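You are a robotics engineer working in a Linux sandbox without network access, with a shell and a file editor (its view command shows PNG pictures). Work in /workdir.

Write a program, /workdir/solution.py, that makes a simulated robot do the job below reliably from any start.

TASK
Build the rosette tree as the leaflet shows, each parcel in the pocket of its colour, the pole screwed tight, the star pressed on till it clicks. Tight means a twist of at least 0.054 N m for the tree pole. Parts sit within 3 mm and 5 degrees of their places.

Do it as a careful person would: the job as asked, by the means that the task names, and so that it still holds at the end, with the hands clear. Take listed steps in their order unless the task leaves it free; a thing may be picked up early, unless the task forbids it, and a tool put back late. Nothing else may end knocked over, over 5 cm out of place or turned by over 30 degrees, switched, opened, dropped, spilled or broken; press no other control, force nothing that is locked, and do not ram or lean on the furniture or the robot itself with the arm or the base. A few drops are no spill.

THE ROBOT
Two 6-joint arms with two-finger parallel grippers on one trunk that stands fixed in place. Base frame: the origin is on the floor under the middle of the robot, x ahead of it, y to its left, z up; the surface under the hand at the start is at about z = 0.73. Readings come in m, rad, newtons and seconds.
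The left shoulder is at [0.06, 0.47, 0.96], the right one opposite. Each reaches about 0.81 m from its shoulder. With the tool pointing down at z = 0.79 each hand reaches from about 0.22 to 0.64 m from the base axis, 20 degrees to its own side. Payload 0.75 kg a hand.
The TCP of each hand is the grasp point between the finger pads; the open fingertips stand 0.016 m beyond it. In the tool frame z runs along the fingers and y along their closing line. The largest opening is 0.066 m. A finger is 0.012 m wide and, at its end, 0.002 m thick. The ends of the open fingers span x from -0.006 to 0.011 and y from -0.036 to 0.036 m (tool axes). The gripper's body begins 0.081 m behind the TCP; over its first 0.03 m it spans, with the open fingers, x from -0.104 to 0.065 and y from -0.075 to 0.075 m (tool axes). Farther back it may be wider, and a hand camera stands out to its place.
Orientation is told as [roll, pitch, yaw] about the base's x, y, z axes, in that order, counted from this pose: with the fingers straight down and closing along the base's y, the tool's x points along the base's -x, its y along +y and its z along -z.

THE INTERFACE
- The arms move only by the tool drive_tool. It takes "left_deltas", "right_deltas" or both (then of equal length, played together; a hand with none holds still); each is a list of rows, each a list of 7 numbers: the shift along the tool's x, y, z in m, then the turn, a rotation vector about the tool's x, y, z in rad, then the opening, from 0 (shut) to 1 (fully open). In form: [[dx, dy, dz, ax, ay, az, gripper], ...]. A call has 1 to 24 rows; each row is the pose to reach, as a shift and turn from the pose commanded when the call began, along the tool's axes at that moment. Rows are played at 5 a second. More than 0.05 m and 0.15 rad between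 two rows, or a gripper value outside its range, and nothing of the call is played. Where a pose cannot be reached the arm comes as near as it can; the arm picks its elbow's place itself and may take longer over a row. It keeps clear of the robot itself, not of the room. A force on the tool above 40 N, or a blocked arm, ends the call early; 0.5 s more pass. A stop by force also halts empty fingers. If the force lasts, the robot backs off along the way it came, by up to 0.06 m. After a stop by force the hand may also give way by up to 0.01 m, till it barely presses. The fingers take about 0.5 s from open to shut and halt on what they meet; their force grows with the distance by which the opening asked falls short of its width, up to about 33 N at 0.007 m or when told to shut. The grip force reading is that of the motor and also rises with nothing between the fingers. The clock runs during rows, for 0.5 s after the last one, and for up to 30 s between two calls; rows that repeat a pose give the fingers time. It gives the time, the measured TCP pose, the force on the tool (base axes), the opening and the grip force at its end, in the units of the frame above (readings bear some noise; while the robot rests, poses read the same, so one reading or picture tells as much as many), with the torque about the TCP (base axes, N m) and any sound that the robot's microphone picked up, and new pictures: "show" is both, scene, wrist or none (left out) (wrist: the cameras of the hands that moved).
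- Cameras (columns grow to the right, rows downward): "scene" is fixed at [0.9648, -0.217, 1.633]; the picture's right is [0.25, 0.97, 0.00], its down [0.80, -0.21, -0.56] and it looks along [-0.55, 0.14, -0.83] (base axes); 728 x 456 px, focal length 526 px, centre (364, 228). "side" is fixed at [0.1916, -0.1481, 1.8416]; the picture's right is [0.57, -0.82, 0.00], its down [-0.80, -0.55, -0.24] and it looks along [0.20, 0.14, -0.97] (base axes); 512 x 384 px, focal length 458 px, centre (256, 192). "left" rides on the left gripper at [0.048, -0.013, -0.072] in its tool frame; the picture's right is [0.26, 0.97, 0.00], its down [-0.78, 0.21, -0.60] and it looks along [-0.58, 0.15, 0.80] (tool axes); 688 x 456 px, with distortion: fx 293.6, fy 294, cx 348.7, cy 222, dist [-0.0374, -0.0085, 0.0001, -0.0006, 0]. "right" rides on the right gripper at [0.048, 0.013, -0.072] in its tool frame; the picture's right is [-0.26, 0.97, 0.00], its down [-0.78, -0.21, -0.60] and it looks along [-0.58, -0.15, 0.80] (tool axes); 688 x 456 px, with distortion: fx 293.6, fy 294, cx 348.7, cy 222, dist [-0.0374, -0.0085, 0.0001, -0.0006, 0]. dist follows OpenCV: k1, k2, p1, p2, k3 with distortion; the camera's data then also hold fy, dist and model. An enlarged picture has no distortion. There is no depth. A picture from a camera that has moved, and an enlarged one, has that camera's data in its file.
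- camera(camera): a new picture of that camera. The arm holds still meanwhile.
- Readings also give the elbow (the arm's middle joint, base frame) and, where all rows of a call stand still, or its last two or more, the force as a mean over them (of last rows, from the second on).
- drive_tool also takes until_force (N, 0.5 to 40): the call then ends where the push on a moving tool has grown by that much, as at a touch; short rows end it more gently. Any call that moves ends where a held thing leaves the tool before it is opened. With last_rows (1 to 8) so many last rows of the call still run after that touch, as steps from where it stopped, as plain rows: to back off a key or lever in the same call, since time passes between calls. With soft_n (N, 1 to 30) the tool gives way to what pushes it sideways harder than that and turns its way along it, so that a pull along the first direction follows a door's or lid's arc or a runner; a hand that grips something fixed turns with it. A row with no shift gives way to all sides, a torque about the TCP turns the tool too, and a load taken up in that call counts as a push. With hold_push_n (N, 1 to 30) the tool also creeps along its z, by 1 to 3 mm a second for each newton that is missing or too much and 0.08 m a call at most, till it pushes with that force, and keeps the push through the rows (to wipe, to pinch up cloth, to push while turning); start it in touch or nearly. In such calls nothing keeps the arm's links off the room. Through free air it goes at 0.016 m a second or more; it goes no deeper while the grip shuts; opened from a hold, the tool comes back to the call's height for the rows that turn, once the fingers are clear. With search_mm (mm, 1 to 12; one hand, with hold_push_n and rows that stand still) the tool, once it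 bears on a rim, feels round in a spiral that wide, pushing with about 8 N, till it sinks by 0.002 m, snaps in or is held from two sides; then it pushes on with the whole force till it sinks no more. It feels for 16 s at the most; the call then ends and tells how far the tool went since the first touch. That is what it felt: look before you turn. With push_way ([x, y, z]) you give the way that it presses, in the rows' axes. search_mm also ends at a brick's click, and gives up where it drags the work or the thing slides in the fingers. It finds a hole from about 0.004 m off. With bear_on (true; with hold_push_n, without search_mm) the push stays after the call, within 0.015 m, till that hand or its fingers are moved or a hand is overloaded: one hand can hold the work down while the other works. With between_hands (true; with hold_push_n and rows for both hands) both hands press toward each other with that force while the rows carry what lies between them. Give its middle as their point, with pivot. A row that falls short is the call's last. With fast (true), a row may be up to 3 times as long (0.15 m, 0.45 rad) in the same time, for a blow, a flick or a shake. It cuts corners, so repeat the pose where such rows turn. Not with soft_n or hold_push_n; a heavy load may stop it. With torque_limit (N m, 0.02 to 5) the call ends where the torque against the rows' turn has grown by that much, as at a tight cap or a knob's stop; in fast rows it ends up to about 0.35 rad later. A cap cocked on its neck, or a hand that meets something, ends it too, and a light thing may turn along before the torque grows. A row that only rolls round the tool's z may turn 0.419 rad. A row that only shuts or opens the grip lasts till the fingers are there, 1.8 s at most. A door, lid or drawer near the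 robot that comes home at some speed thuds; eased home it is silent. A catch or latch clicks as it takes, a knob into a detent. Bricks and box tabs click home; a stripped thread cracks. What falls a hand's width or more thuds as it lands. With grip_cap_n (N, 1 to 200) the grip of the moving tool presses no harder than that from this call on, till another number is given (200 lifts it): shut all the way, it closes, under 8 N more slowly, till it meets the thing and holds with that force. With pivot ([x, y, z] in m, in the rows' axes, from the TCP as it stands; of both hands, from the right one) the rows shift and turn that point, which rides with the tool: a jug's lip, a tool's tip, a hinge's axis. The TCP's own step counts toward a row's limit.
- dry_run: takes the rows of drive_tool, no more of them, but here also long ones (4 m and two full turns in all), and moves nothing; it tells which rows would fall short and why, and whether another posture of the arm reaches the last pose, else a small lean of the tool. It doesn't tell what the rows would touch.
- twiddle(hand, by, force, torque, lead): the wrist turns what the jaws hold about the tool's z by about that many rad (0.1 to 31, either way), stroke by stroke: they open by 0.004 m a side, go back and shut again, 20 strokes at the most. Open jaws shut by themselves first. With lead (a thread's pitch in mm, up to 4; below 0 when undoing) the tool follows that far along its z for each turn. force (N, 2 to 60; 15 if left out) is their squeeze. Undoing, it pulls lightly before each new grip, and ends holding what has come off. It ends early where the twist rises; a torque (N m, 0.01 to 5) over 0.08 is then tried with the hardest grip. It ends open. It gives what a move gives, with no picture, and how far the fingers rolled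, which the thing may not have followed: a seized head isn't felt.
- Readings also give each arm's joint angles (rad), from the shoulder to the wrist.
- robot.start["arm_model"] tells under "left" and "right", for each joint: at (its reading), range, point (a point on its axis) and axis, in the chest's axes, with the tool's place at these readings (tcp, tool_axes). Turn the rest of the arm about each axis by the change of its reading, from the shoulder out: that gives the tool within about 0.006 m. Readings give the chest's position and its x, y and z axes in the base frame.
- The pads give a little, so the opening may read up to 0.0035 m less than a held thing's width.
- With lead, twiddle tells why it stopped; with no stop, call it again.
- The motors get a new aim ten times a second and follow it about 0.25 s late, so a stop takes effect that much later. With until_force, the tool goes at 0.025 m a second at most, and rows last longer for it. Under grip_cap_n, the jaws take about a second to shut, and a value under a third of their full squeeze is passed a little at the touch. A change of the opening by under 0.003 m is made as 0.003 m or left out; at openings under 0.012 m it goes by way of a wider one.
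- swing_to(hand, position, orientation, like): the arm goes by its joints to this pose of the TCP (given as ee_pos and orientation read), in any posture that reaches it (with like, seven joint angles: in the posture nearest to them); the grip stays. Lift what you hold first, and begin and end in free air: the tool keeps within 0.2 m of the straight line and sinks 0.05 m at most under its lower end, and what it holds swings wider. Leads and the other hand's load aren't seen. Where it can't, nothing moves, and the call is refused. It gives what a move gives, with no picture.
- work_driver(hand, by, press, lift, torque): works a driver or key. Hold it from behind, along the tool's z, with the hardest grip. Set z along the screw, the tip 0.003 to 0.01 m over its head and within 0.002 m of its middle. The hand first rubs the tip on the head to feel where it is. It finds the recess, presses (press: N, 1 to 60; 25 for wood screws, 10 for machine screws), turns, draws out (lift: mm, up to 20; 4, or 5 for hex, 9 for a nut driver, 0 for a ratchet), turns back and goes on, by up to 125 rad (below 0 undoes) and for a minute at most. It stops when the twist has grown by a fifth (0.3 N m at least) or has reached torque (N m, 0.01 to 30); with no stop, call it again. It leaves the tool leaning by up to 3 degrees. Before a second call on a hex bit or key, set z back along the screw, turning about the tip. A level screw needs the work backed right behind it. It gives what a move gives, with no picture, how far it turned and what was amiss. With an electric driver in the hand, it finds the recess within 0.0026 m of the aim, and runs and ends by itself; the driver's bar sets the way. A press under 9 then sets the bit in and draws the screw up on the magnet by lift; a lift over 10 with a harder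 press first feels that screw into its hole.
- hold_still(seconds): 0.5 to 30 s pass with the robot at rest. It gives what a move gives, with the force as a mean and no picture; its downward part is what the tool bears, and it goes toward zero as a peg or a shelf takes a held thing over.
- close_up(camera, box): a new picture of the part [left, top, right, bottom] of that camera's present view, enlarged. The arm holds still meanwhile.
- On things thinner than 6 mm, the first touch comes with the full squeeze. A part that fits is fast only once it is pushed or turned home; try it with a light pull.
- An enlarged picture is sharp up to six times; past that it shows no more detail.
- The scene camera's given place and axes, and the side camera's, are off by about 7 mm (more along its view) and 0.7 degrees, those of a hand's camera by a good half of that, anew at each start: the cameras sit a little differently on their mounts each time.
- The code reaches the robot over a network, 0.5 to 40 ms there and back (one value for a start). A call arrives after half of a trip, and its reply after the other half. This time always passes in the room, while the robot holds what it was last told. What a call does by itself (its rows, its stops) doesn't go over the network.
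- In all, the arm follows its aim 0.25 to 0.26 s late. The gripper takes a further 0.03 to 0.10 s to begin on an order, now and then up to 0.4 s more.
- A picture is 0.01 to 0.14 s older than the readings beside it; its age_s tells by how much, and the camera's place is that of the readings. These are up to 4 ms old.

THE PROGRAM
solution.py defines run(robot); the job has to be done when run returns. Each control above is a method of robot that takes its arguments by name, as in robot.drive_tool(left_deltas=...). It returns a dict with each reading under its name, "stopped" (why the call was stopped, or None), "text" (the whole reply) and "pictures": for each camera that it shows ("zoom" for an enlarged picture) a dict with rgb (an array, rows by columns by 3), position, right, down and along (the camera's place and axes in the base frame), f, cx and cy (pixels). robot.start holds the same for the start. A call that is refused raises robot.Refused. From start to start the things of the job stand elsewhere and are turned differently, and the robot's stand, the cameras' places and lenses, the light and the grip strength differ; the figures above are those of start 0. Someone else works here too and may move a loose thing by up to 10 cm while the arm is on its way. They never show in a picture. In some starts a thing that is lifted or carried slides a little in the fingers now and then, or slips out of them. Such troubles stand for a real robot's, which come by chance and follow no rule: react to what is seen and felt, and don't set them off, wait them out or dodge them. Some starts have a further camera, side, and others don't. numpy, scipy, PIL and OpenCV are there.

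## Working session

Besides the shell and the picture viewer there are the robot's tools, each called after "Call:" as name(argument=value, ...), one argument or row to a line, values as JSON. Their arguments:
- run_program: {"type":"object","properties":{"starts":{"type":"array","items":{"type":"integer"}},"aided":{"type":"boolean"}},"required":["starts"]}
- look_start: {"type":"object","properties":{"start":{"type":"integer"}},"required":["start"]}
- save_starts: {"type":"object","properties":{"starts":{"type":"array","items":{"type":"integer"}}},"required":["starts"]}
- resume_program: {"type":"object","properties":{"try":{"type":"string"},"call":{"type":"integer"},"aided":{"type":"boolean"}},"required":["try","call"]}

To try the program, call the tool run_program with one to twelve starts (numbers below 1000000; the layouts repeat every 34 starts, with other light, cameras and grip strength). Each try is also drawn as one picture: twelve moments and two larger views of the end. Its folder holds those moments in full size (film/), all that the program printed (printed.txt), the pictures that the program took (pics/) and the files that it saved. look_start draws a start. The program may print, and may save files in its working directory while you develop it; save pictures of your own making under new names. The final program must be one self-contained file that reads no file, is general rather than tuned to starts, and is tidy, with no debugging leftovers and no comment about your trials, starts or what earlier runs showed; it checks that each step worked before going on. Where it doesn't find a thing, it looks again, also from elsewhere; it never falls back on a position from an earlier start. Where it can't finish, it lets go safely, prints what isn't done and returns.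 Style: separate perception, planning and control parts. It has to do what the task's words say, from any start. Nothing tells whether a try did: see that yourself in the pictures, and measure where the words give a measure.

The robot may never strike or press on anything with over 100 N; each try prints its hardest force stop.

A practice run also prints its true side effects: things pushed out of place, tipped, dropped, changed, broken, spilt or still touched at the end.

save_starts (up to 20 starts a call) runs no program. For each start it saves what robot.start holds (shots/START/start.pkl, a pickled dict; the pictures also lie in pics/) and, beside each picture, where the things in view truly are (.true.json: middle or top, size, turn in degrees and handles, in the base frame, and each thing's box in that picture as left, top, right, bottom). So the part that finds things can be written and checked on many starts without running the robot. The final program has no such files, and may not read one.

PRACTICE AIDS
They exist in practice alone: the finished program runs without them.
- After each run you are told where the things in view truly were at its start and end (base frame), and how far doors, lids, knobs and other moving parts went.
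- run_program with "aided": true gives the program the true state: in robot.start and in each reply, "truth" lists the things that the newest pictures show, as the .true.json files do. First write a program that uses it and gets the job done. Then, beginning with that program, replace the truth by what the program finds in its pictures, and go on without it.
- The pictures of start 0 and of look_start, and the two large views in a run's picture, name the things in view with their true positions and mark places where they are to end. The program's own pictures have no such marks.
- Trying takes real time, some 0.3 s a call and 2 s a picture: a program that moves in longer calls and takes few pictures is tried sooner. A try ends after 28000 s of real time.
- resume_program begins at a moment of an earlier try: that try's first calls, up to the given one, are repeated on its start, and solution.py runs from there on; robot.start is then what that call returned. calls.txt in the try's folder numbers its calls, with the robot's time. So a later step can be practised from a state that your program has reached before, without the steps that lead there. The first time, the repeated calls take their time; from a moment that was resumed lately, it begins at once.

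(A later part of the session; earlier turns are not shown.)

```bash
cd /workdir; cat src/00_header.py src/10_geometry.py src/15_shapes.py src/20_control.py
```

```text
"""Builds the rosette tree: parcels, pole, trunk, rosettes with beads between them, and the star."""

import collections
import contextlib
import copy
import functools
import itertools
import math

import cv2
import numpy as np
from scipy.sparse.csgraph import dijkstra
from scipy.spatial.transform import Rotation

FULL_OPENING, HARDEST_GRIP = 0.066, 200
TABLE, MAT = 0.730, 0.739
SAFE_TWIST, PAD_FRICTION = 1.5 * 0.054, 0.35
# =============================================================================================
# Geometry and kinematics
# =============================================================================================

UP = np.array([0.0, 0.0, 1.0])
TOOL_DOWN = np.diag([-1.0, 1.0, -1.0])


def unit(v):
    return v / np.linalg.norm(v, axis=-1, keepdims=True)


def wrap(angle, period=2 * np.pi):
    return (angle + period / 2) % period - period / 2


def rot_z(a):
    c, s = math.cos(a), math.sin(a)
    return np.array([[c, -s, 0.0], [s, c, 0.0], [0.0, 0.0, 1.0]])


def rot_y(a):
    c, s = math.cos(a), math.sin(a)
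    return np.array([[c, 0.0, s], [0.0, 1.0, 0.0], [-s, 0.0, c]])


def rot_exp(vector):
    return cv2.Rodrigues(np.asarray(vector, float))[0]


def rot_log(matrix):
    return Rotation.from_matrix(matrix).as_rotvec()


def rot_between(a, b):
    """The smallest rotation that takes the unit vector a to b."""
    axis = np.cross(a, b)
    sine = np.linalg.norm(axis)
    return np.eye(3) if sine < 1e-9 else rot_exp(axis / sine * math.atan2(sine, a @ b))


def angle_between(a, b):
    return math.atan2(np.linalg.norm(np.cross(a, b)), a @ b)


def level(heading):
    return np.array([math.cos(heading), math.sin(heading), 0.0])


def tool_axes(heading, lean):
    """Tool axes with a level closing line, the fingers leaning from straight down to `heading`."""
    return rot_z(heading) @ rot_y(-lean) @ TOOL_DOWN


class Pose:
    """A rigid transform with the rotation R and the position p."""

    def __init__(self, R=None, p=(0.0, 0.0, 0.0)):
        self.R = np.eye(3) if R is None else R
        self.p = np.array(p, float)

    def __matmul__(self, other):
        return Pose(self.R @ other.R, self.R @ other.p + self.p)

    def inverse(self):
        return Pose(self.R.T, -self.R.T @ self.p)

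    def apply(self, points):
        return np.asarray(points) @ self.R.T + self.p

    def shifted(self, shift):
        return Pose(self.R, self.p + shift)

    def turned(self, rotation, centre):
        return Pose(rotation @ self.R, rotation @ (self.p - centre) + centre)

    def gap(self, other):
        """Distance and angle to another pose."""
        cosine = (np.sum(self.R * other.R) - 1) / 2
        return np.linalg.norm(self.p - other.p), math.acos(min(1.0, max(-1.0, cosine)))

    def towards(self, other, part):
        turn = rot_exp(part * rot_log(self.R.T @ other.R))
        return Pose(self.R @ turn, self.p + part * (other.p - self.p))


class Linkage:
    """One arm's kinematics. Joints: waist, shoulder, elbow, forearm roll, wrist pitch, roll."""

    JOINTS = [0, 1, 3, 4, 5, 6]

    def __init__(self, model, chest):
        points = np.array(model["point"])[self.JOINTS]
        axes = np.array(model["axis"])[self.JOINTS]
        forearm, hand = points[4] - points[2], np.array(model["tcp"]) - points[4]
        self.signs = np.sign([axes[0, 2], 1, 1, axes[3] @ forearm, 1, axes[5] @ hand])
        at = self.from_readings(model["at"])
        self.shoulder = points[1] + np.round(chest, 2)
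        self.upper = (rot_z(at[0]) @ rot_y(at[1])).T @ (points[2] - points[1]) * [1, 0, 1]
        self.forearm, self.hand = np.linalg.norm(forearm), np.linalg.norm(hand)
        self.limits = np.sort(np.array(model["range"])[self.JOINTS] * self.signs[:, None]) + [0.1, -0.1]
        self.limits[1, 1] += 0.075

    def from_readings(self, angles):
        return np.array(angles)[self.JOINTS] * self.signs

    def to_readings(self, q):
        return np.insert(q * self.signs, 2, 0.0).tolist()

    def within_limits(self, q):
        return bool(((q > self.limits[:, 0]) & (q < self.limits[:, 1])).all())

    def chain(self, q):
        """Elbow, wrist, tool pose and the joints' axes."""
        waist = rot_z(q[0])
        fore = waist @ rot_y(q[1] + q[2])
        rolled = fore @ rot_z(q[3])
        R = rolled @ rot_y(q[4]) @ rot_z(q[5])
        elbow = self.shoulder + waist @ rot_y(q[1]) @ self.upper
        wrist = elbow + self.forearm * fore[:, 2]
        axes = np.array([UP, waist[:, 1], waist[:, 1], fore[:, 2], rolled[:, 1], R[:, 2]])
        return elbow, wrist, Pose(R, wrist + self.hand * R[:, 2]), axes

    def forward(self, q):
        return self.chain(q)[2]

    def jacobian(self, q):
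        elbow, wrist, tool, axes = self.chain(q)
        origins = np.array([self.shoulder, self.shoulder, elbow, wrist, wrist, wrist])
        return np.vstack([np.cross(axes, tool.p - origins).T, axes.T])

    def inverse(self, pose, near=None):
        """Joint angles for a pose, with the wrist posture nearest to `near`; None if too far."""
        x, y, z = pose.p - self.hand * pose.R[:, 2] - self.shoulder
        upper, crook = math.hypot(self.upper[0], self.upper[2]), math.atan2(*self.upper[::2])
        cosine = (x * x + y * y + z * z - upper ** 2 - self.forearm ** 2) / (2 * upper * self.forearm)
        if abs(cosine) >= 1:
            return None
        bend = math.acos(cosine)
        rise = math.atan2(self.forearm * math.sin(bend), upper + self.forearm * cosine)
        arm = [math.atan2(y, x), math.atan2(math.hypot(x, y), z) - rise - crook, bend + crook]
        rest = (rot_z(arm[0]) @ rot_y(arm[1] + arm[2])).T @ pose.R
        roll, pitch = math.atan2(rest[1, 2], rest[0, 2]), math.acos(min(1.0, max(-1.0, rest[2, 2])))
        if abs(wrap(roll - (0.0 if near is None else near[3]))) > np.pi / 2:
            roll, pitch = wrap(roll + np.pi), -pitch
        last = (rot_z(roll) @ rot_y(pitch)).T @ rest
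        return np.array(arm + [roll, pitch, math.atan2(last[1, 0], last[0, 0])])
# =============================================================================================
# The shapes of the parts and of the hand
# =============================================================================================

class Solid:
    """A surface of quadrilaterals that knows which of its edges a camera sees.

    Each loft is a stack of closed rings, listed so that the outside is on the right when one
    walks along the rings' own way (counter-clockwise) with the next ring overhead. It comes with
    one material per band; bands whose material is None only hide other things.
    """

    def __init__(self, *lofts):
        self.lofts, quads, materials, edges, sides = lofts, [], [], [], []
        for rings, bands in lofts:
            count, first = rings.shape[1], len(quads)
            for k, j in itertools.product(range(len(bands)), range(count)):
                here, after = first + k * count + j, (j + 1) % count
                quads.append([rings[k, j], rings[k, after], rings[k + 1, after], rings[k + 1, j]])
                materials.append(bands[k])
                edges.append([rings[k, after], rings[k + 1, after]])
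                sides.append([here, here - j + after])
                if k:
                    edges.append([rings[k, j], rings[k, after]])
                    sides.append([here, here - count])
        self.quads, self.materials = np.array(quads), np.array(materials, object)
        normals = np.cross(self.quads[:, 2] - self.quads[:, 0], self.quads[:, 3] - self.quads[:, 1])
        self.areas, self.normals = np.linalg.norm(normals, axis=1) / 2, unit(normals)
        drawn = np.array([m is not None for m in materials])[np.array(sides)].all(1)
        self.edges, self.sides = np.array(edges)[drawn], np.array(sides)[drawn]
        self.sharp = (self.normals[self.sides[:, 0]] * self.normals[self.sides[:, 1]]).sum(1) < 0.8

    @property
    def middle(self):
        return self.edges.mean((0, 1))

    def joined(self, others):
        """This solid together with others, each given with its pose in this one's frame."""
        return Solid(*self.lofts, *((pose.apply(rings), bands) for other, pose in others for rings, bands in other.lofts))

    def squashed(self, factor):
        """This solid made narrower along y."""
        return Solid(*((rings * [1, factor, 1], bands) for rings, bands in self.lofts))

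    def cloud(self, spacing):
        """Points all over the surface, about `spacing` apart."""
        points = []
        for a, b, c, d in self.quads:
            u, v = (np.linspace(0, 1, int(np.linalg.norm(spans, axis=1).max() / spacing) + 2)[:, None]
                    for spans in ([b - a, c - d], [d - a, c - b]))
            points.append(((a + u * (b - a)) * (1 - v[:, None]) + (d + u * (c - d)) * v[:, None]).reshape(-1, 3))
        points = np.concatenate(points)
        return points[np.unique(np.round(points / spacing / 0.7), axis=0, return_index=True)[1]]

    def facing(self, eye):
        return ((eye - self.quads[:, 0]) * self.normals).sum(1) > 0

    def hides(self, points, eye):
        """Which points lie behind this solid, seen from `eye`."""
        front = self.facing(eye)
        quads, normals, rays = self.quads[front] - eye, self.normals[front], points - eye
        walls = np.cross(np.roll(quads, -1, axis=1), quads)
        within = (rays @ walls.reshape(-1, 3).T).reshape(len(points), len(quads), 4).min(2) >= -1e-14
        return (within & (rays @ normals.T < (quads[:, 0] * normals).sum(1) - 1.5e-4)).any(1)

    def outline(self, eye, spacing):
        """Points and directions along the creases and contours that are seen from `eye`."""
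        front = self.facing(eye)[self.sides].sum(1)
        edges = self.edges[(front == 1) | (self.sharp & (front == 2))]
        spans = edges[:, 1] - edges[:, 0]
        ends = np.cumsum(np.linalg.norm(spans, axis=1))
        places = np.arange(spacing / 2, ends[-1], spacing)
        which = np.searchsorted(ends, places)
        along = unit(spans[which])
        points = edges[which, 1] - along * (ends[which] - places)[:, None]
        seen = ~self.hides(points, eye)
        return points[seen], along[seen]


def ring(xy, z):
    return np.c_[xy, np.full(len(xy), z)]


def lathe(profile, bands, count=24):
    """A loft round the z axis through (radius, height) points in millimetres, from the foot up."""
    angles = np.arange(count) * 2 * np.pi / count
    circle = np.c_[np.cos(angles), np.sin(angles)] * 2 / (1 + math.cos(np.pi / count))
    return np.array([ring(r * circle, z) for r, z in profile]) / 1000, bands


def prism(polygon, profile, bands, centre=(0, 0)):
    """A loft of a polygon through (scale, height) points, in millimetres."""
    return np.array([ring(scale * np.array(polygon) + centre, z) for scale, z in profile]) / 1000, bands


SQUARE = [(0.5, -0.5), (0.5, 0.5), (-0.5, 0.5), (-0.5, -0.5)]
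CROSS = [rot_z(k * np.pi / 2)[:2, :2] @ corner for k in range(4) for corner in [(13.1, -2.05), (13.1, 2.05), (2.05, 2.05)]]
BORE = [(6.5, 0), (5.55, -0.95)]
POCKETS = [(colour, np.array([0.036 * x, 0.036 * y, -0.008]))
           for colour, x, y in [("blue", 1, 1), ("blue", -1, -1), ("red", 1, -1), ("red", -1, 1)]]
BASE_HEIGHT, POCKET_DEPTH, POLE_LENGTH, STUD_LENGTH = 0.022, 0.008, 0.230, 0.0065

# Each part's frame lies in the middle of its top; the star's at the mouth of its socket.
BEAD = Solid(lathe([(5.55, -9.05), (6.5, -10), (8.8, -10), (10.1, -8.5), (10.8, -6.7), (11, -5), (10.8, -3.3),
                    (10.1, -1.5), (8.8, 0)] + BORE + [(5.55, -9.05)], ["bore"] + ["red"] * 8 + ["bore"] * 2))
TRUNK = Solid(lathe([(0, -50), (13, -50), (13, -0.2), (12.8, 0)] + BORE + [(5.55, -49)], ["brown"] * 4 + ["bore"] * 2))
CUP = Solid(lathe([(0, -32), (14, -32), (14, 0), (6.3, 0), (6.3, -20)], ["wood"] * 3 + ["bore"]))
POLE = Solid(lathe([(0, -236.5), (3, -236.5), (3, -230), (5, -230), (5, -1.8), (3.2, 0), (0, 0)],
                   ["steel"] * 2 + ["wood"] * 4))
POLE_TOP = Solid(lathe([(5, -30), (5, -1.8), (3.2, 0), (0, 0)], ["wood"] * 3))
POLE_FOOT = Solid(lathe([(0, -6.5), (3, -6.5), (3, 0), (5, 0), (5, 60)], ["steel"] * 2 + ["wood"] * 2))
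POLE_HEEL = Solid(lathe([(0, 0), (5, 0), (5, 5)], ["wood"] * 2))
PARCEL = Solid(prism(SQUARE, [(0, -24), (23, -24), (26, -22.45), (26, 0), (0, 0)], ["paper"] * 4),
               prism(CROSS, [(1, -21.5), (1, 0.2), (0, 0.2)], ["ribbon"] * 2))
POST = Solid(lathe([(0, -9), (4, -9), (4, 0), (0, 0)], ["wood"] * 3))
LEAFLET = Solid(prism([(0, -215), (4, -215), (4, 215), (0, 215)], [(1, 0), (1, 330), (0.9, 331)], ["paper"] * 2))


def base_solid(size=120, pocket=27, hole=3.5):
    lofts = [prism(SQUARE, [(size, -8), (size, 0), (size - 1, 0)], ["brown"] * 2),
             lathe([(8, 0), (hole, 0), (hole, -8)], ["brown", "bore"])]
    for colour, floor in POCKETS:
        rings, bands = prism(SQUARE, [(size / 2, 0), (pocket, 0), (pocket, -8), (0, -8)],
                             ["brown", "brown", colour], 1000 * floor[:2])
        rings[0, :, :2] += np.sign(floor[:2]) * size / 4000 - floor[:2]
        lofts.append((rings, bands))
    return Solid(*lofts)


BASE = base_solid()


def rosette_solid(radius, foot):
    """The hub in the hull of the pleats, which only hides things."""
    hull = [(0, -15), (radius, -foot), (radius, 5.4 - foot), (11.1, -11.7)]
    return Solid(lathe(hull + [(11, -11.6), (11, 0)] + BORE + [(5.55, -14)], [None] * 4 + ["wood"] * 2 + ["bore"] * 2))


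def pleated_solid(radius, foot, count, phase):
    """The hub and the zigzag rim of a rosette whose pleats are turned by some share of a pleat."""
    rim = [(radius - 0.2, -foot - 0.1), (radius, -foot), (radius - 0.2, 0.1 - foot)]
    rings, bands = lathe([(10.5, -15.1), *rim, (10.5, -14.9)], [None, "card", "card", None], 2 * count)
    rings[:, ::2, 2] += np.array([3.3, 5.5, 5.5, 5.5, 3.3])[:, None] / 1000
    hub = lathe([(5.55, -15), (11, -15), (11, 0)] + BORE + [(5.55, -15)], [None] + ["wood"] * 2 + ["bore"] * 2)
    return Solid((rings @ rot_z(2 * np.pi * phase / count).T, bands), hub)


def star_solid():
    angles = np.pi / 2 + np.arange(10) * np.pi / 5
    points = np.c_[np.cos(angles), np.sin(angles)] * np.tile([25, 12.3], 5)[:, None]
    rings, bands = prism(points, [(0, -4), (1, -4), (1, 4), (0, 4)], ["glitter"] * 3, (0, 27))
    socket = lathe([(5.3, 10), (5.3, 1), (6.3, 0), (9.7, 0), (9.7, 16), (0, 16)], ["bore"] * 2 + ["gold"] * 3)
    return Solid((rings[..., [2, 0, 1]], bands), socket)


STAR = star_solid()


PADS = np.array([0.004, 0.0, 0.012])


@functools.lru_cache(64)
def fingers(width):
    """Both fingers at an opening, in the tool's frame."""
    sections = [(-72, -20, 20, 7.5, 29), (-52, -29, 28, 6.8, 28), (-34, -22.5, 17, 5.0, 25), (16.3, -1.6, 8.3, 0, 1.6)]
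    rings = np.array([ring([(x1, y0), (x1, y1), (x0, y1), (x0, y0)], z) for z, x0, x1, y0, y1 in sections])
    rings = np.r_[rings, rings[-1:] * 0 + rings[-1].mean(0)] / 1000 + [0, width / 2, 0]
    return Solid(*[(side + [0, 0.001, 0], [None] * 4) for side in (rings, rings[:, ::-1] * [1, -1, 1])])


def slab(outline, y0, y1):
    """A part of the hand: an outline in the tool's x and z, drawn out along y."""
    rings, bands = prism(outline, [(0, y0), (1, y0), (1, y1), (0, y1)], [None] * 3, np.zeros(2))
    rings[[0, -1], :, :2] = rings[1, :, :2].mean(0)
    return rings[..., [0, 2, 1]], bands


def hand_body(side):
    """The fingers' rail, the motor and wrist, the hand's camera, and the bracket opposite."""
    camera = 13 if side == "right" else -13
    return Solid(slab([(-35, -72), (30, -72), (30, -102), (-35, -102)], -75, 75),
                 slab([(-35, -102), (35, -102), (35, -225), (-35, -225)], -40, 40),
                 slab([(43, -71), (65, -71), (65, -93), (30, -105), (30, -90)], camera - 14, camera + 14),
                 slab([(-35, -95), (-95, -88), (-104, -93), (-113, -115), (-80, -135), (-35, -125)], -35, 35))
# =============================================================================================
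# Control
# =============================================================================================

class Trouble(Exception):
    """A step did not go as planned."""


class Missing(Trouble):
    """A part is not where it was believed to be."""


class Askew(Trouble):
    """A part does not sit in the hand as it was believed to."""


class Arm:
    """Moves one arm to true poses, making up for its encoder offsets, sag and friction.

    `motor` holds the joint angles as the motors read them, `q` the true ones. `part` is what the
    hand holds and `hold` that part's pose in the tool's frame. `mate` is the other arm.
    """

    ROW_SHIFT, ROW_TURN, ROW_JOINT = 0.04, 0.13, 0.2
    AT_REST = np.array([3, 3, 3, 8, 8, 8]) * 1e-4
    STIFFNESS = np.array([58, 300, 380, 60, 60, 20])

    def __init__(self, robot, side):
        self.robot, self.side = robot, side
        self.links = Linkage(robot.start["arm_model"][side], robot.start["chest position"])
        self.offsets, self.lens_error = np.zeros(6), Pose()
        self.learned_lag = {1: np.zeros(6), -1: np.zeros(6)}
        self.opening, self.sounds, self.rested = FULL_OPENING, [], False
        self.part = self.hold = self.mate = self.reply = None
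        self.read(robot.start)
        self.aim, self.aim_joints = self.links.forward(self.motor), self.motor.copy()
        self.lens = View(robot.start["pictures"][side], side)
        self.mount = self.aim.inverse() @ self.lens.read
        self.body = hand_body(side)
        self.body_points = self.body.cloud(0.012)

    # ----- readings

    def read(self, reply):
        """Takes over the readings of a reply; the fine TCP reading refines the coarse joints."""
        def own(name):
            return reply[f"{self.side}_{name}"]
        coarse = self.links.from_readings(own("joint angles"))
        model = self.links.forward(coarse)
        axes = Rotation.from_euler("xyz", own("orientation")).as_matrix() @ TOOL_DOWN
        miss = np.r_[own("ee_pos") - model.p, rot_log(axes @ model.R.T)]
        weights = 1 / np.array([1e-4] * 3 + [1.2e-3] * 3)
        J = self.links.jacobian(coarse) * weights[:, None]
        self.motor = coarse + np.linalg.solve(J.T @ J + np.eye(6) / 7e-4 ** 2, J.T @ (miss * weights))
        self.width, self.squeeze, self.force = own("grip_width"), own("grasp_force"), np.array(own("force"))

    def note(self, reply):
        """Takes over the reply to a move of this arm; the other one has crept meanwhile."""
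        self.read(reply)
        self.mate.read(reply)
        self.sounds += [line for line in reply["text"].splitlines() if line.startswith("heard")]
        self.reply, self.rested = reply, False

    @property
    def q(self):
        return self.motor + self.offsets

    @property
    def pose(self):
        return self.links.forward(self.q)

    @property
    def hand(self):
        """The fingers and the hand's body, each with its pose."""
        return [(fingers(self.width), self.pose), (self.body, self.pose)]

    def lag(self, q, way):
        """How far each joint stands from its command while it turns in the direction `way`."""
        _, _, tool, axes = self.links.chain(q)
        upper, fore = math.sin(q[1] + 0.2), math.sin(q[1] + q[2])
        _, hand, _, roll, pitch, _ = axes @ np.cross(UP, tool.R[:, 2])
        rising = np.array([-3.2, -3.3 + 8 * upper + 1.1 * fore + 3.5 * hand, -4.5 + 4.2 * fore + 1.7 * hand,
                           -3.5 + 4.9 * roll - 1.1 * abs(roll), -4.5 + 4.9 * pitch - 1.1 * abs(pitch), -4.5])
        falling = np.array([2.4, 5.6 + 28.8 * upper + 21.5 * fore + 4.9 * hand, 14 * fore - 1.9 * hand,
                            4.5 + 4.9 * roll + 1.1 * abs(roll), 2.8 + 4.9 * pitch + 1.1 * abs(pitch), 3.0])
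        return ((rising / 1000 + self.learned_lag[1]) * (1 + way)
                + (falling / 1000 + self.learned_lag[-1]) * (1 - way)) / 2

    # ----- moves

    def deltas(self, poses):
        """The argument of drive_tool that commands some poses."""
        steps = [self.aim.inverse() @ pose for pose in poses]
        return {f"{self.side}_deltas": np.array([[*s.p, *rot_log(s.R), self.opening / FULL_OPENING] for s in steps]).tolist()}

    def play(self, commands, **options):
        """Plays motor commands, one a row, in as few calls as the row limits allow."""
        rows, last = [], self.aim
        for command in commands:
            pose = self.links.forward(command)
            shift, turn = last.gap(pose)
            parts = int(max(shift / 0.049, turn / 0.147)) + 1
            rows += [last.towards(pose, k / parts) for k in range(1, parts)] + [pose]
            last = pose
        for first in range(0, len(rows), 24):
            batch = rows[first:first + 24]
            try:
                self.note(self.robot.drive_tool(**self.deltas(batch), **options))
            except self.robot.Refused as refusal:
                raise Trouble(f"a move of the {self.side} arm was refused: {refusal}") from None
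            self.aim = batch[-1]
            if self.interrupted():
                gaps = [np.abs(command - self.aim_joints).max() for command in commands]
                return self.play(commands[np.argmin(gaps):], **options)
        self.aim_joints = np.array(commands[-1])

    def aim_at(self, q):
        """Goes by the joints to true angles, after which the command is known exactly; False if refused."""
        command = q - self.offsets - self.lag(q, np.clip((q - self.q) / 0.01, -1, 1))
        pose = self.links.forward(command)
        angles = Rotation.from_matrix(pose.R @ TOOL_DOWN).as_euler("xyz")
        try:
            self.note(self.robot.swing_to(hand=self.side, position=pose.p.tolist(), orientation=angles.tolist(),
                                          like=self.links.to_readings(command)))
        except self.robot.Refused:
            return False
        self.aim, self.aim_joints = pose, command
        return True

    def halt(self):
        """Commands the place where the arm stands."""
        if not self.aim_at(self.q) or self.reply["stopped"]:
            self.aim, self.aim_joints = self.links.forward(self.motor), self.motor

    def interrupted(self):
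        """Whether the last move ended early on a false alarm; a real cause is raised."""
        stop = self.reply["stopped"] or "out of reach" * ("out of reach" in self.reply["text"])
        if stop:
            self.halt()
        if self.part and self.width < 0.004:
            part, self.part = self.part, None
            raise Missing(f"the {part.name} is not in the hand")
        if stop and "left the tool" not in stop:
            raise Trouble(f"the {self.side} arm did not get there: {stop}")
        return bool(stop)

    def swing(self, q):
        """Goes by the joints to true angles, in shorter legs where the long one is refused."""
        if not self.aim_at(q):
            if np.abs(q - self.q).max() < 0.1:
                raise Trouble(f"the {self.side} arm cannot swing there")
            self.swing((self.q + q) / 2)
            self.swing(q)
        elif self.interrupted():
            self.swing(q)

    def path(self, poses):
        """The true joint angles from here through some poses."""
        path = [self.q]
        for pose in poses:
            path.append(self.links.inverse(pose, path[-1]))
            if path[-1] is None:
                raise Trouble(f"a pose is out of the {self.side} arm's reach")
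        return path

    def leading(self, path):
        """The motor commands for a path of true angles that begins here; they lead each joint by its friction."""
        return [q - self.offsets - self.lag(q, np.clip((q - before) / self.AT_REST / 2, -1, 1)) for before, q in zip(path, path[1:])]

    def through(self, poses, pace=1.0):
        """Goes through some poses in even rows."""
        points = [self.q]
        for target in self.path(poses)[1:]:
            start = points[-1]
            probes = [self.links.forward(start + (target - start) * k / 4) for k in range(5)]
            shift, turn = 4 * np.max([a.gap(b) for a, b in zip(probes, probes[1:])], axis=0)
            size = max(shift / self.ROW_SHIFT, turn / self.ROW_TURN, np.abs(target - start).max() / self.ROW_JOINT)
            count = int(size / pace) + 1
            points += [start + (target - start) * k / count for k in range(1, count + 1)]
        commands = self.leading(points)
        self.play(commands + commands[-1:])

    def turn_with_mate(self, centres, angle):
        """Takes both hands at once round an upright axis, which each knows by a point of its own."""
        turns = [rot_z(angle * share) for share in np.linspace(0, 1, int(abs(angle) / 0.09) + 2)[1:]]
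        ours, theirs = (arm.leading(arm.path(arm.pose.turned(turn, centres[arm]) for turn in turns)) for arm in (self, self.mate))
        rows = [self.mate.links.forward(command) for command in theirs]
        try:
            self.play(ours, **self.mate.deltas(rows))
        except Trouble:
            self.mate.halt()
            raise
        self.mate.aim, self.mate.aim_joints, self.mate.rested = rows[-1], theirs[-1], False

    def line(self, goal, pace):
        """Goes straight to a pose."""
        start = self.pose
        shift, turn = start.gap(goal)
        count = int(max(shift / 0.02, turn / 0.1)) + 1
        self.through([start.towards(goal, k / count) for k in range(1, count + 1)], pace)

    def nudge(self, goal, point=np.zeros(3), floor=-np.inf):
        """One short step to a pose near by; gives by how much a point of the tool's frame misses.

        While the point stays over the height `floor`, it is in free air, and the joints' lag is learned.
        """
        now, scale = self.pose, np.array([1, 1, 1, 0.06, 0.06, 0.06])
        miss = np.r_[goal.apply(point) - now.apply(point), rot_log(goal.R @ now.R.T)]
        J = self.links.jacobian(self.q)
        J[:3] += np.cross(J[3:].T, now.R @ point).T
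        J *= scale[:, None]
        step = np.linalg.solve(J.T @ J + 0.012 ** 2 * np.eye(6), J.T @ (miss * scale))
        way = np.sign(step) * (np.abs(step) > self.AT_REST)
        target = self.motor + step * np.abs(way)
        self.play([target - self.lag(self.q, way)] * 2)
        free = self.pose.apply(point)[2] > floor
        for sense, learned in self.learned_lag.items():
            learned[:3] += (0.5 * free * np.clip(self.motor - target, -0.008, 0.008) * (way == sense))[:3]
        return self.pose.apply(point) - goal.apply(point)

    def home_in(self, goal, point=np.zeros(3), lead=0.003 * UP, tolerance=0.0006):
        """Comes to a pose in shrinking steps from one side, until it is there within the tolerance."""
        for share in (1, 0.4, 0, 0, 0, 0, 0):
            miss = self.nudge(goal.shifted(share * lead), point)
            if not share and np.linalg.norm(miss * [1, 1, 0.6]) < tolerance:
                break

    def edge_to(self, goal, point, rim):
        """Steps down until it is in line with a pose, whether the point is held up at the height `rim` or gets beyond."""
        floor = rim + 0.0012
        for count in range(6):
            miss = self.nudge(goal, point, floor)
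            if np.linalg.norm(miss[:2]) < 0.0007 or (count >= 2 and self.pose.apply(point)[2] < floor):
                break
            goal = goal.shifted(min(miss[2], 0) * UP)

    def press(self, rest, force):
        """Bears down with a force from the motor angles at which it rests on something."""
        J = self.links.jacobian(self.q)
        way = -np.sign(J[2]) * (np.abs(J[2]) > 0.02)
        self.play([rest - self.lag(self.q, way) - force * J[2] / self.STIFFNESS] * 2)

    def relax(self):
        """Takes the strain out of the joints, so that they creep less."""
        self.play([self.motor - self.lag(self.q, 0)])
        self.rested = True

    def grip(self, opening, rows=3, **options):
        """Sets the fingers' opening, in metres, and waits for them."""
        self.opening = opening
        self.play([self.aim_joints] * rows, **options)

    # ----- the hand's camera

    def true_camera(self, view):
        """Where the camera truly was when it took a picture."""
        mount = self.links.forward(view.motor).inverse() @ view.read
        return self.links.forward(view.motor + self.offsets) @ self.lens_error @ mount

    def camera_at(self, tool):
        """The hand's camera as it stands, or would stand, with the tool at a pose."""
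        self.lens.pose = tool @ self.lens_error @ self.mount
        return self.lens

    def look(self, point=None, radius=None):
        """Takes a picture at rest, enlarged to a radius round a point if those are given."""
        if not self.rested:
            self.relax()
        if point is None:
            reply = self.robot.camera(camera=self.side)
        else:
            lens = self.camera_at(self.pose)
            size = np.array(lens.size)
            zoom = np.clip(size[1] / 2 / lens.K[0, 0] * np.linalg.norm(point - lens.pose.p) / radius, 1, 6)
            corner = np.clip(lens.project(point) - size / zoom / 2, 0, size - size / zoom)
            reply = self.robot.close_up(camera=self.side, box=np.r_[corner, corner + size / zoom].astype(int).tolist())
        view = View(reply["pictures"][self.side if point is None else "zoom"], self.side)
        view.motor, view.tool, view.width = self.motor, self.pose, self.width
        view.pose = self.true_camera(view)
        view.screens = [(fingers(self.width), view.tool)]
        return view
```

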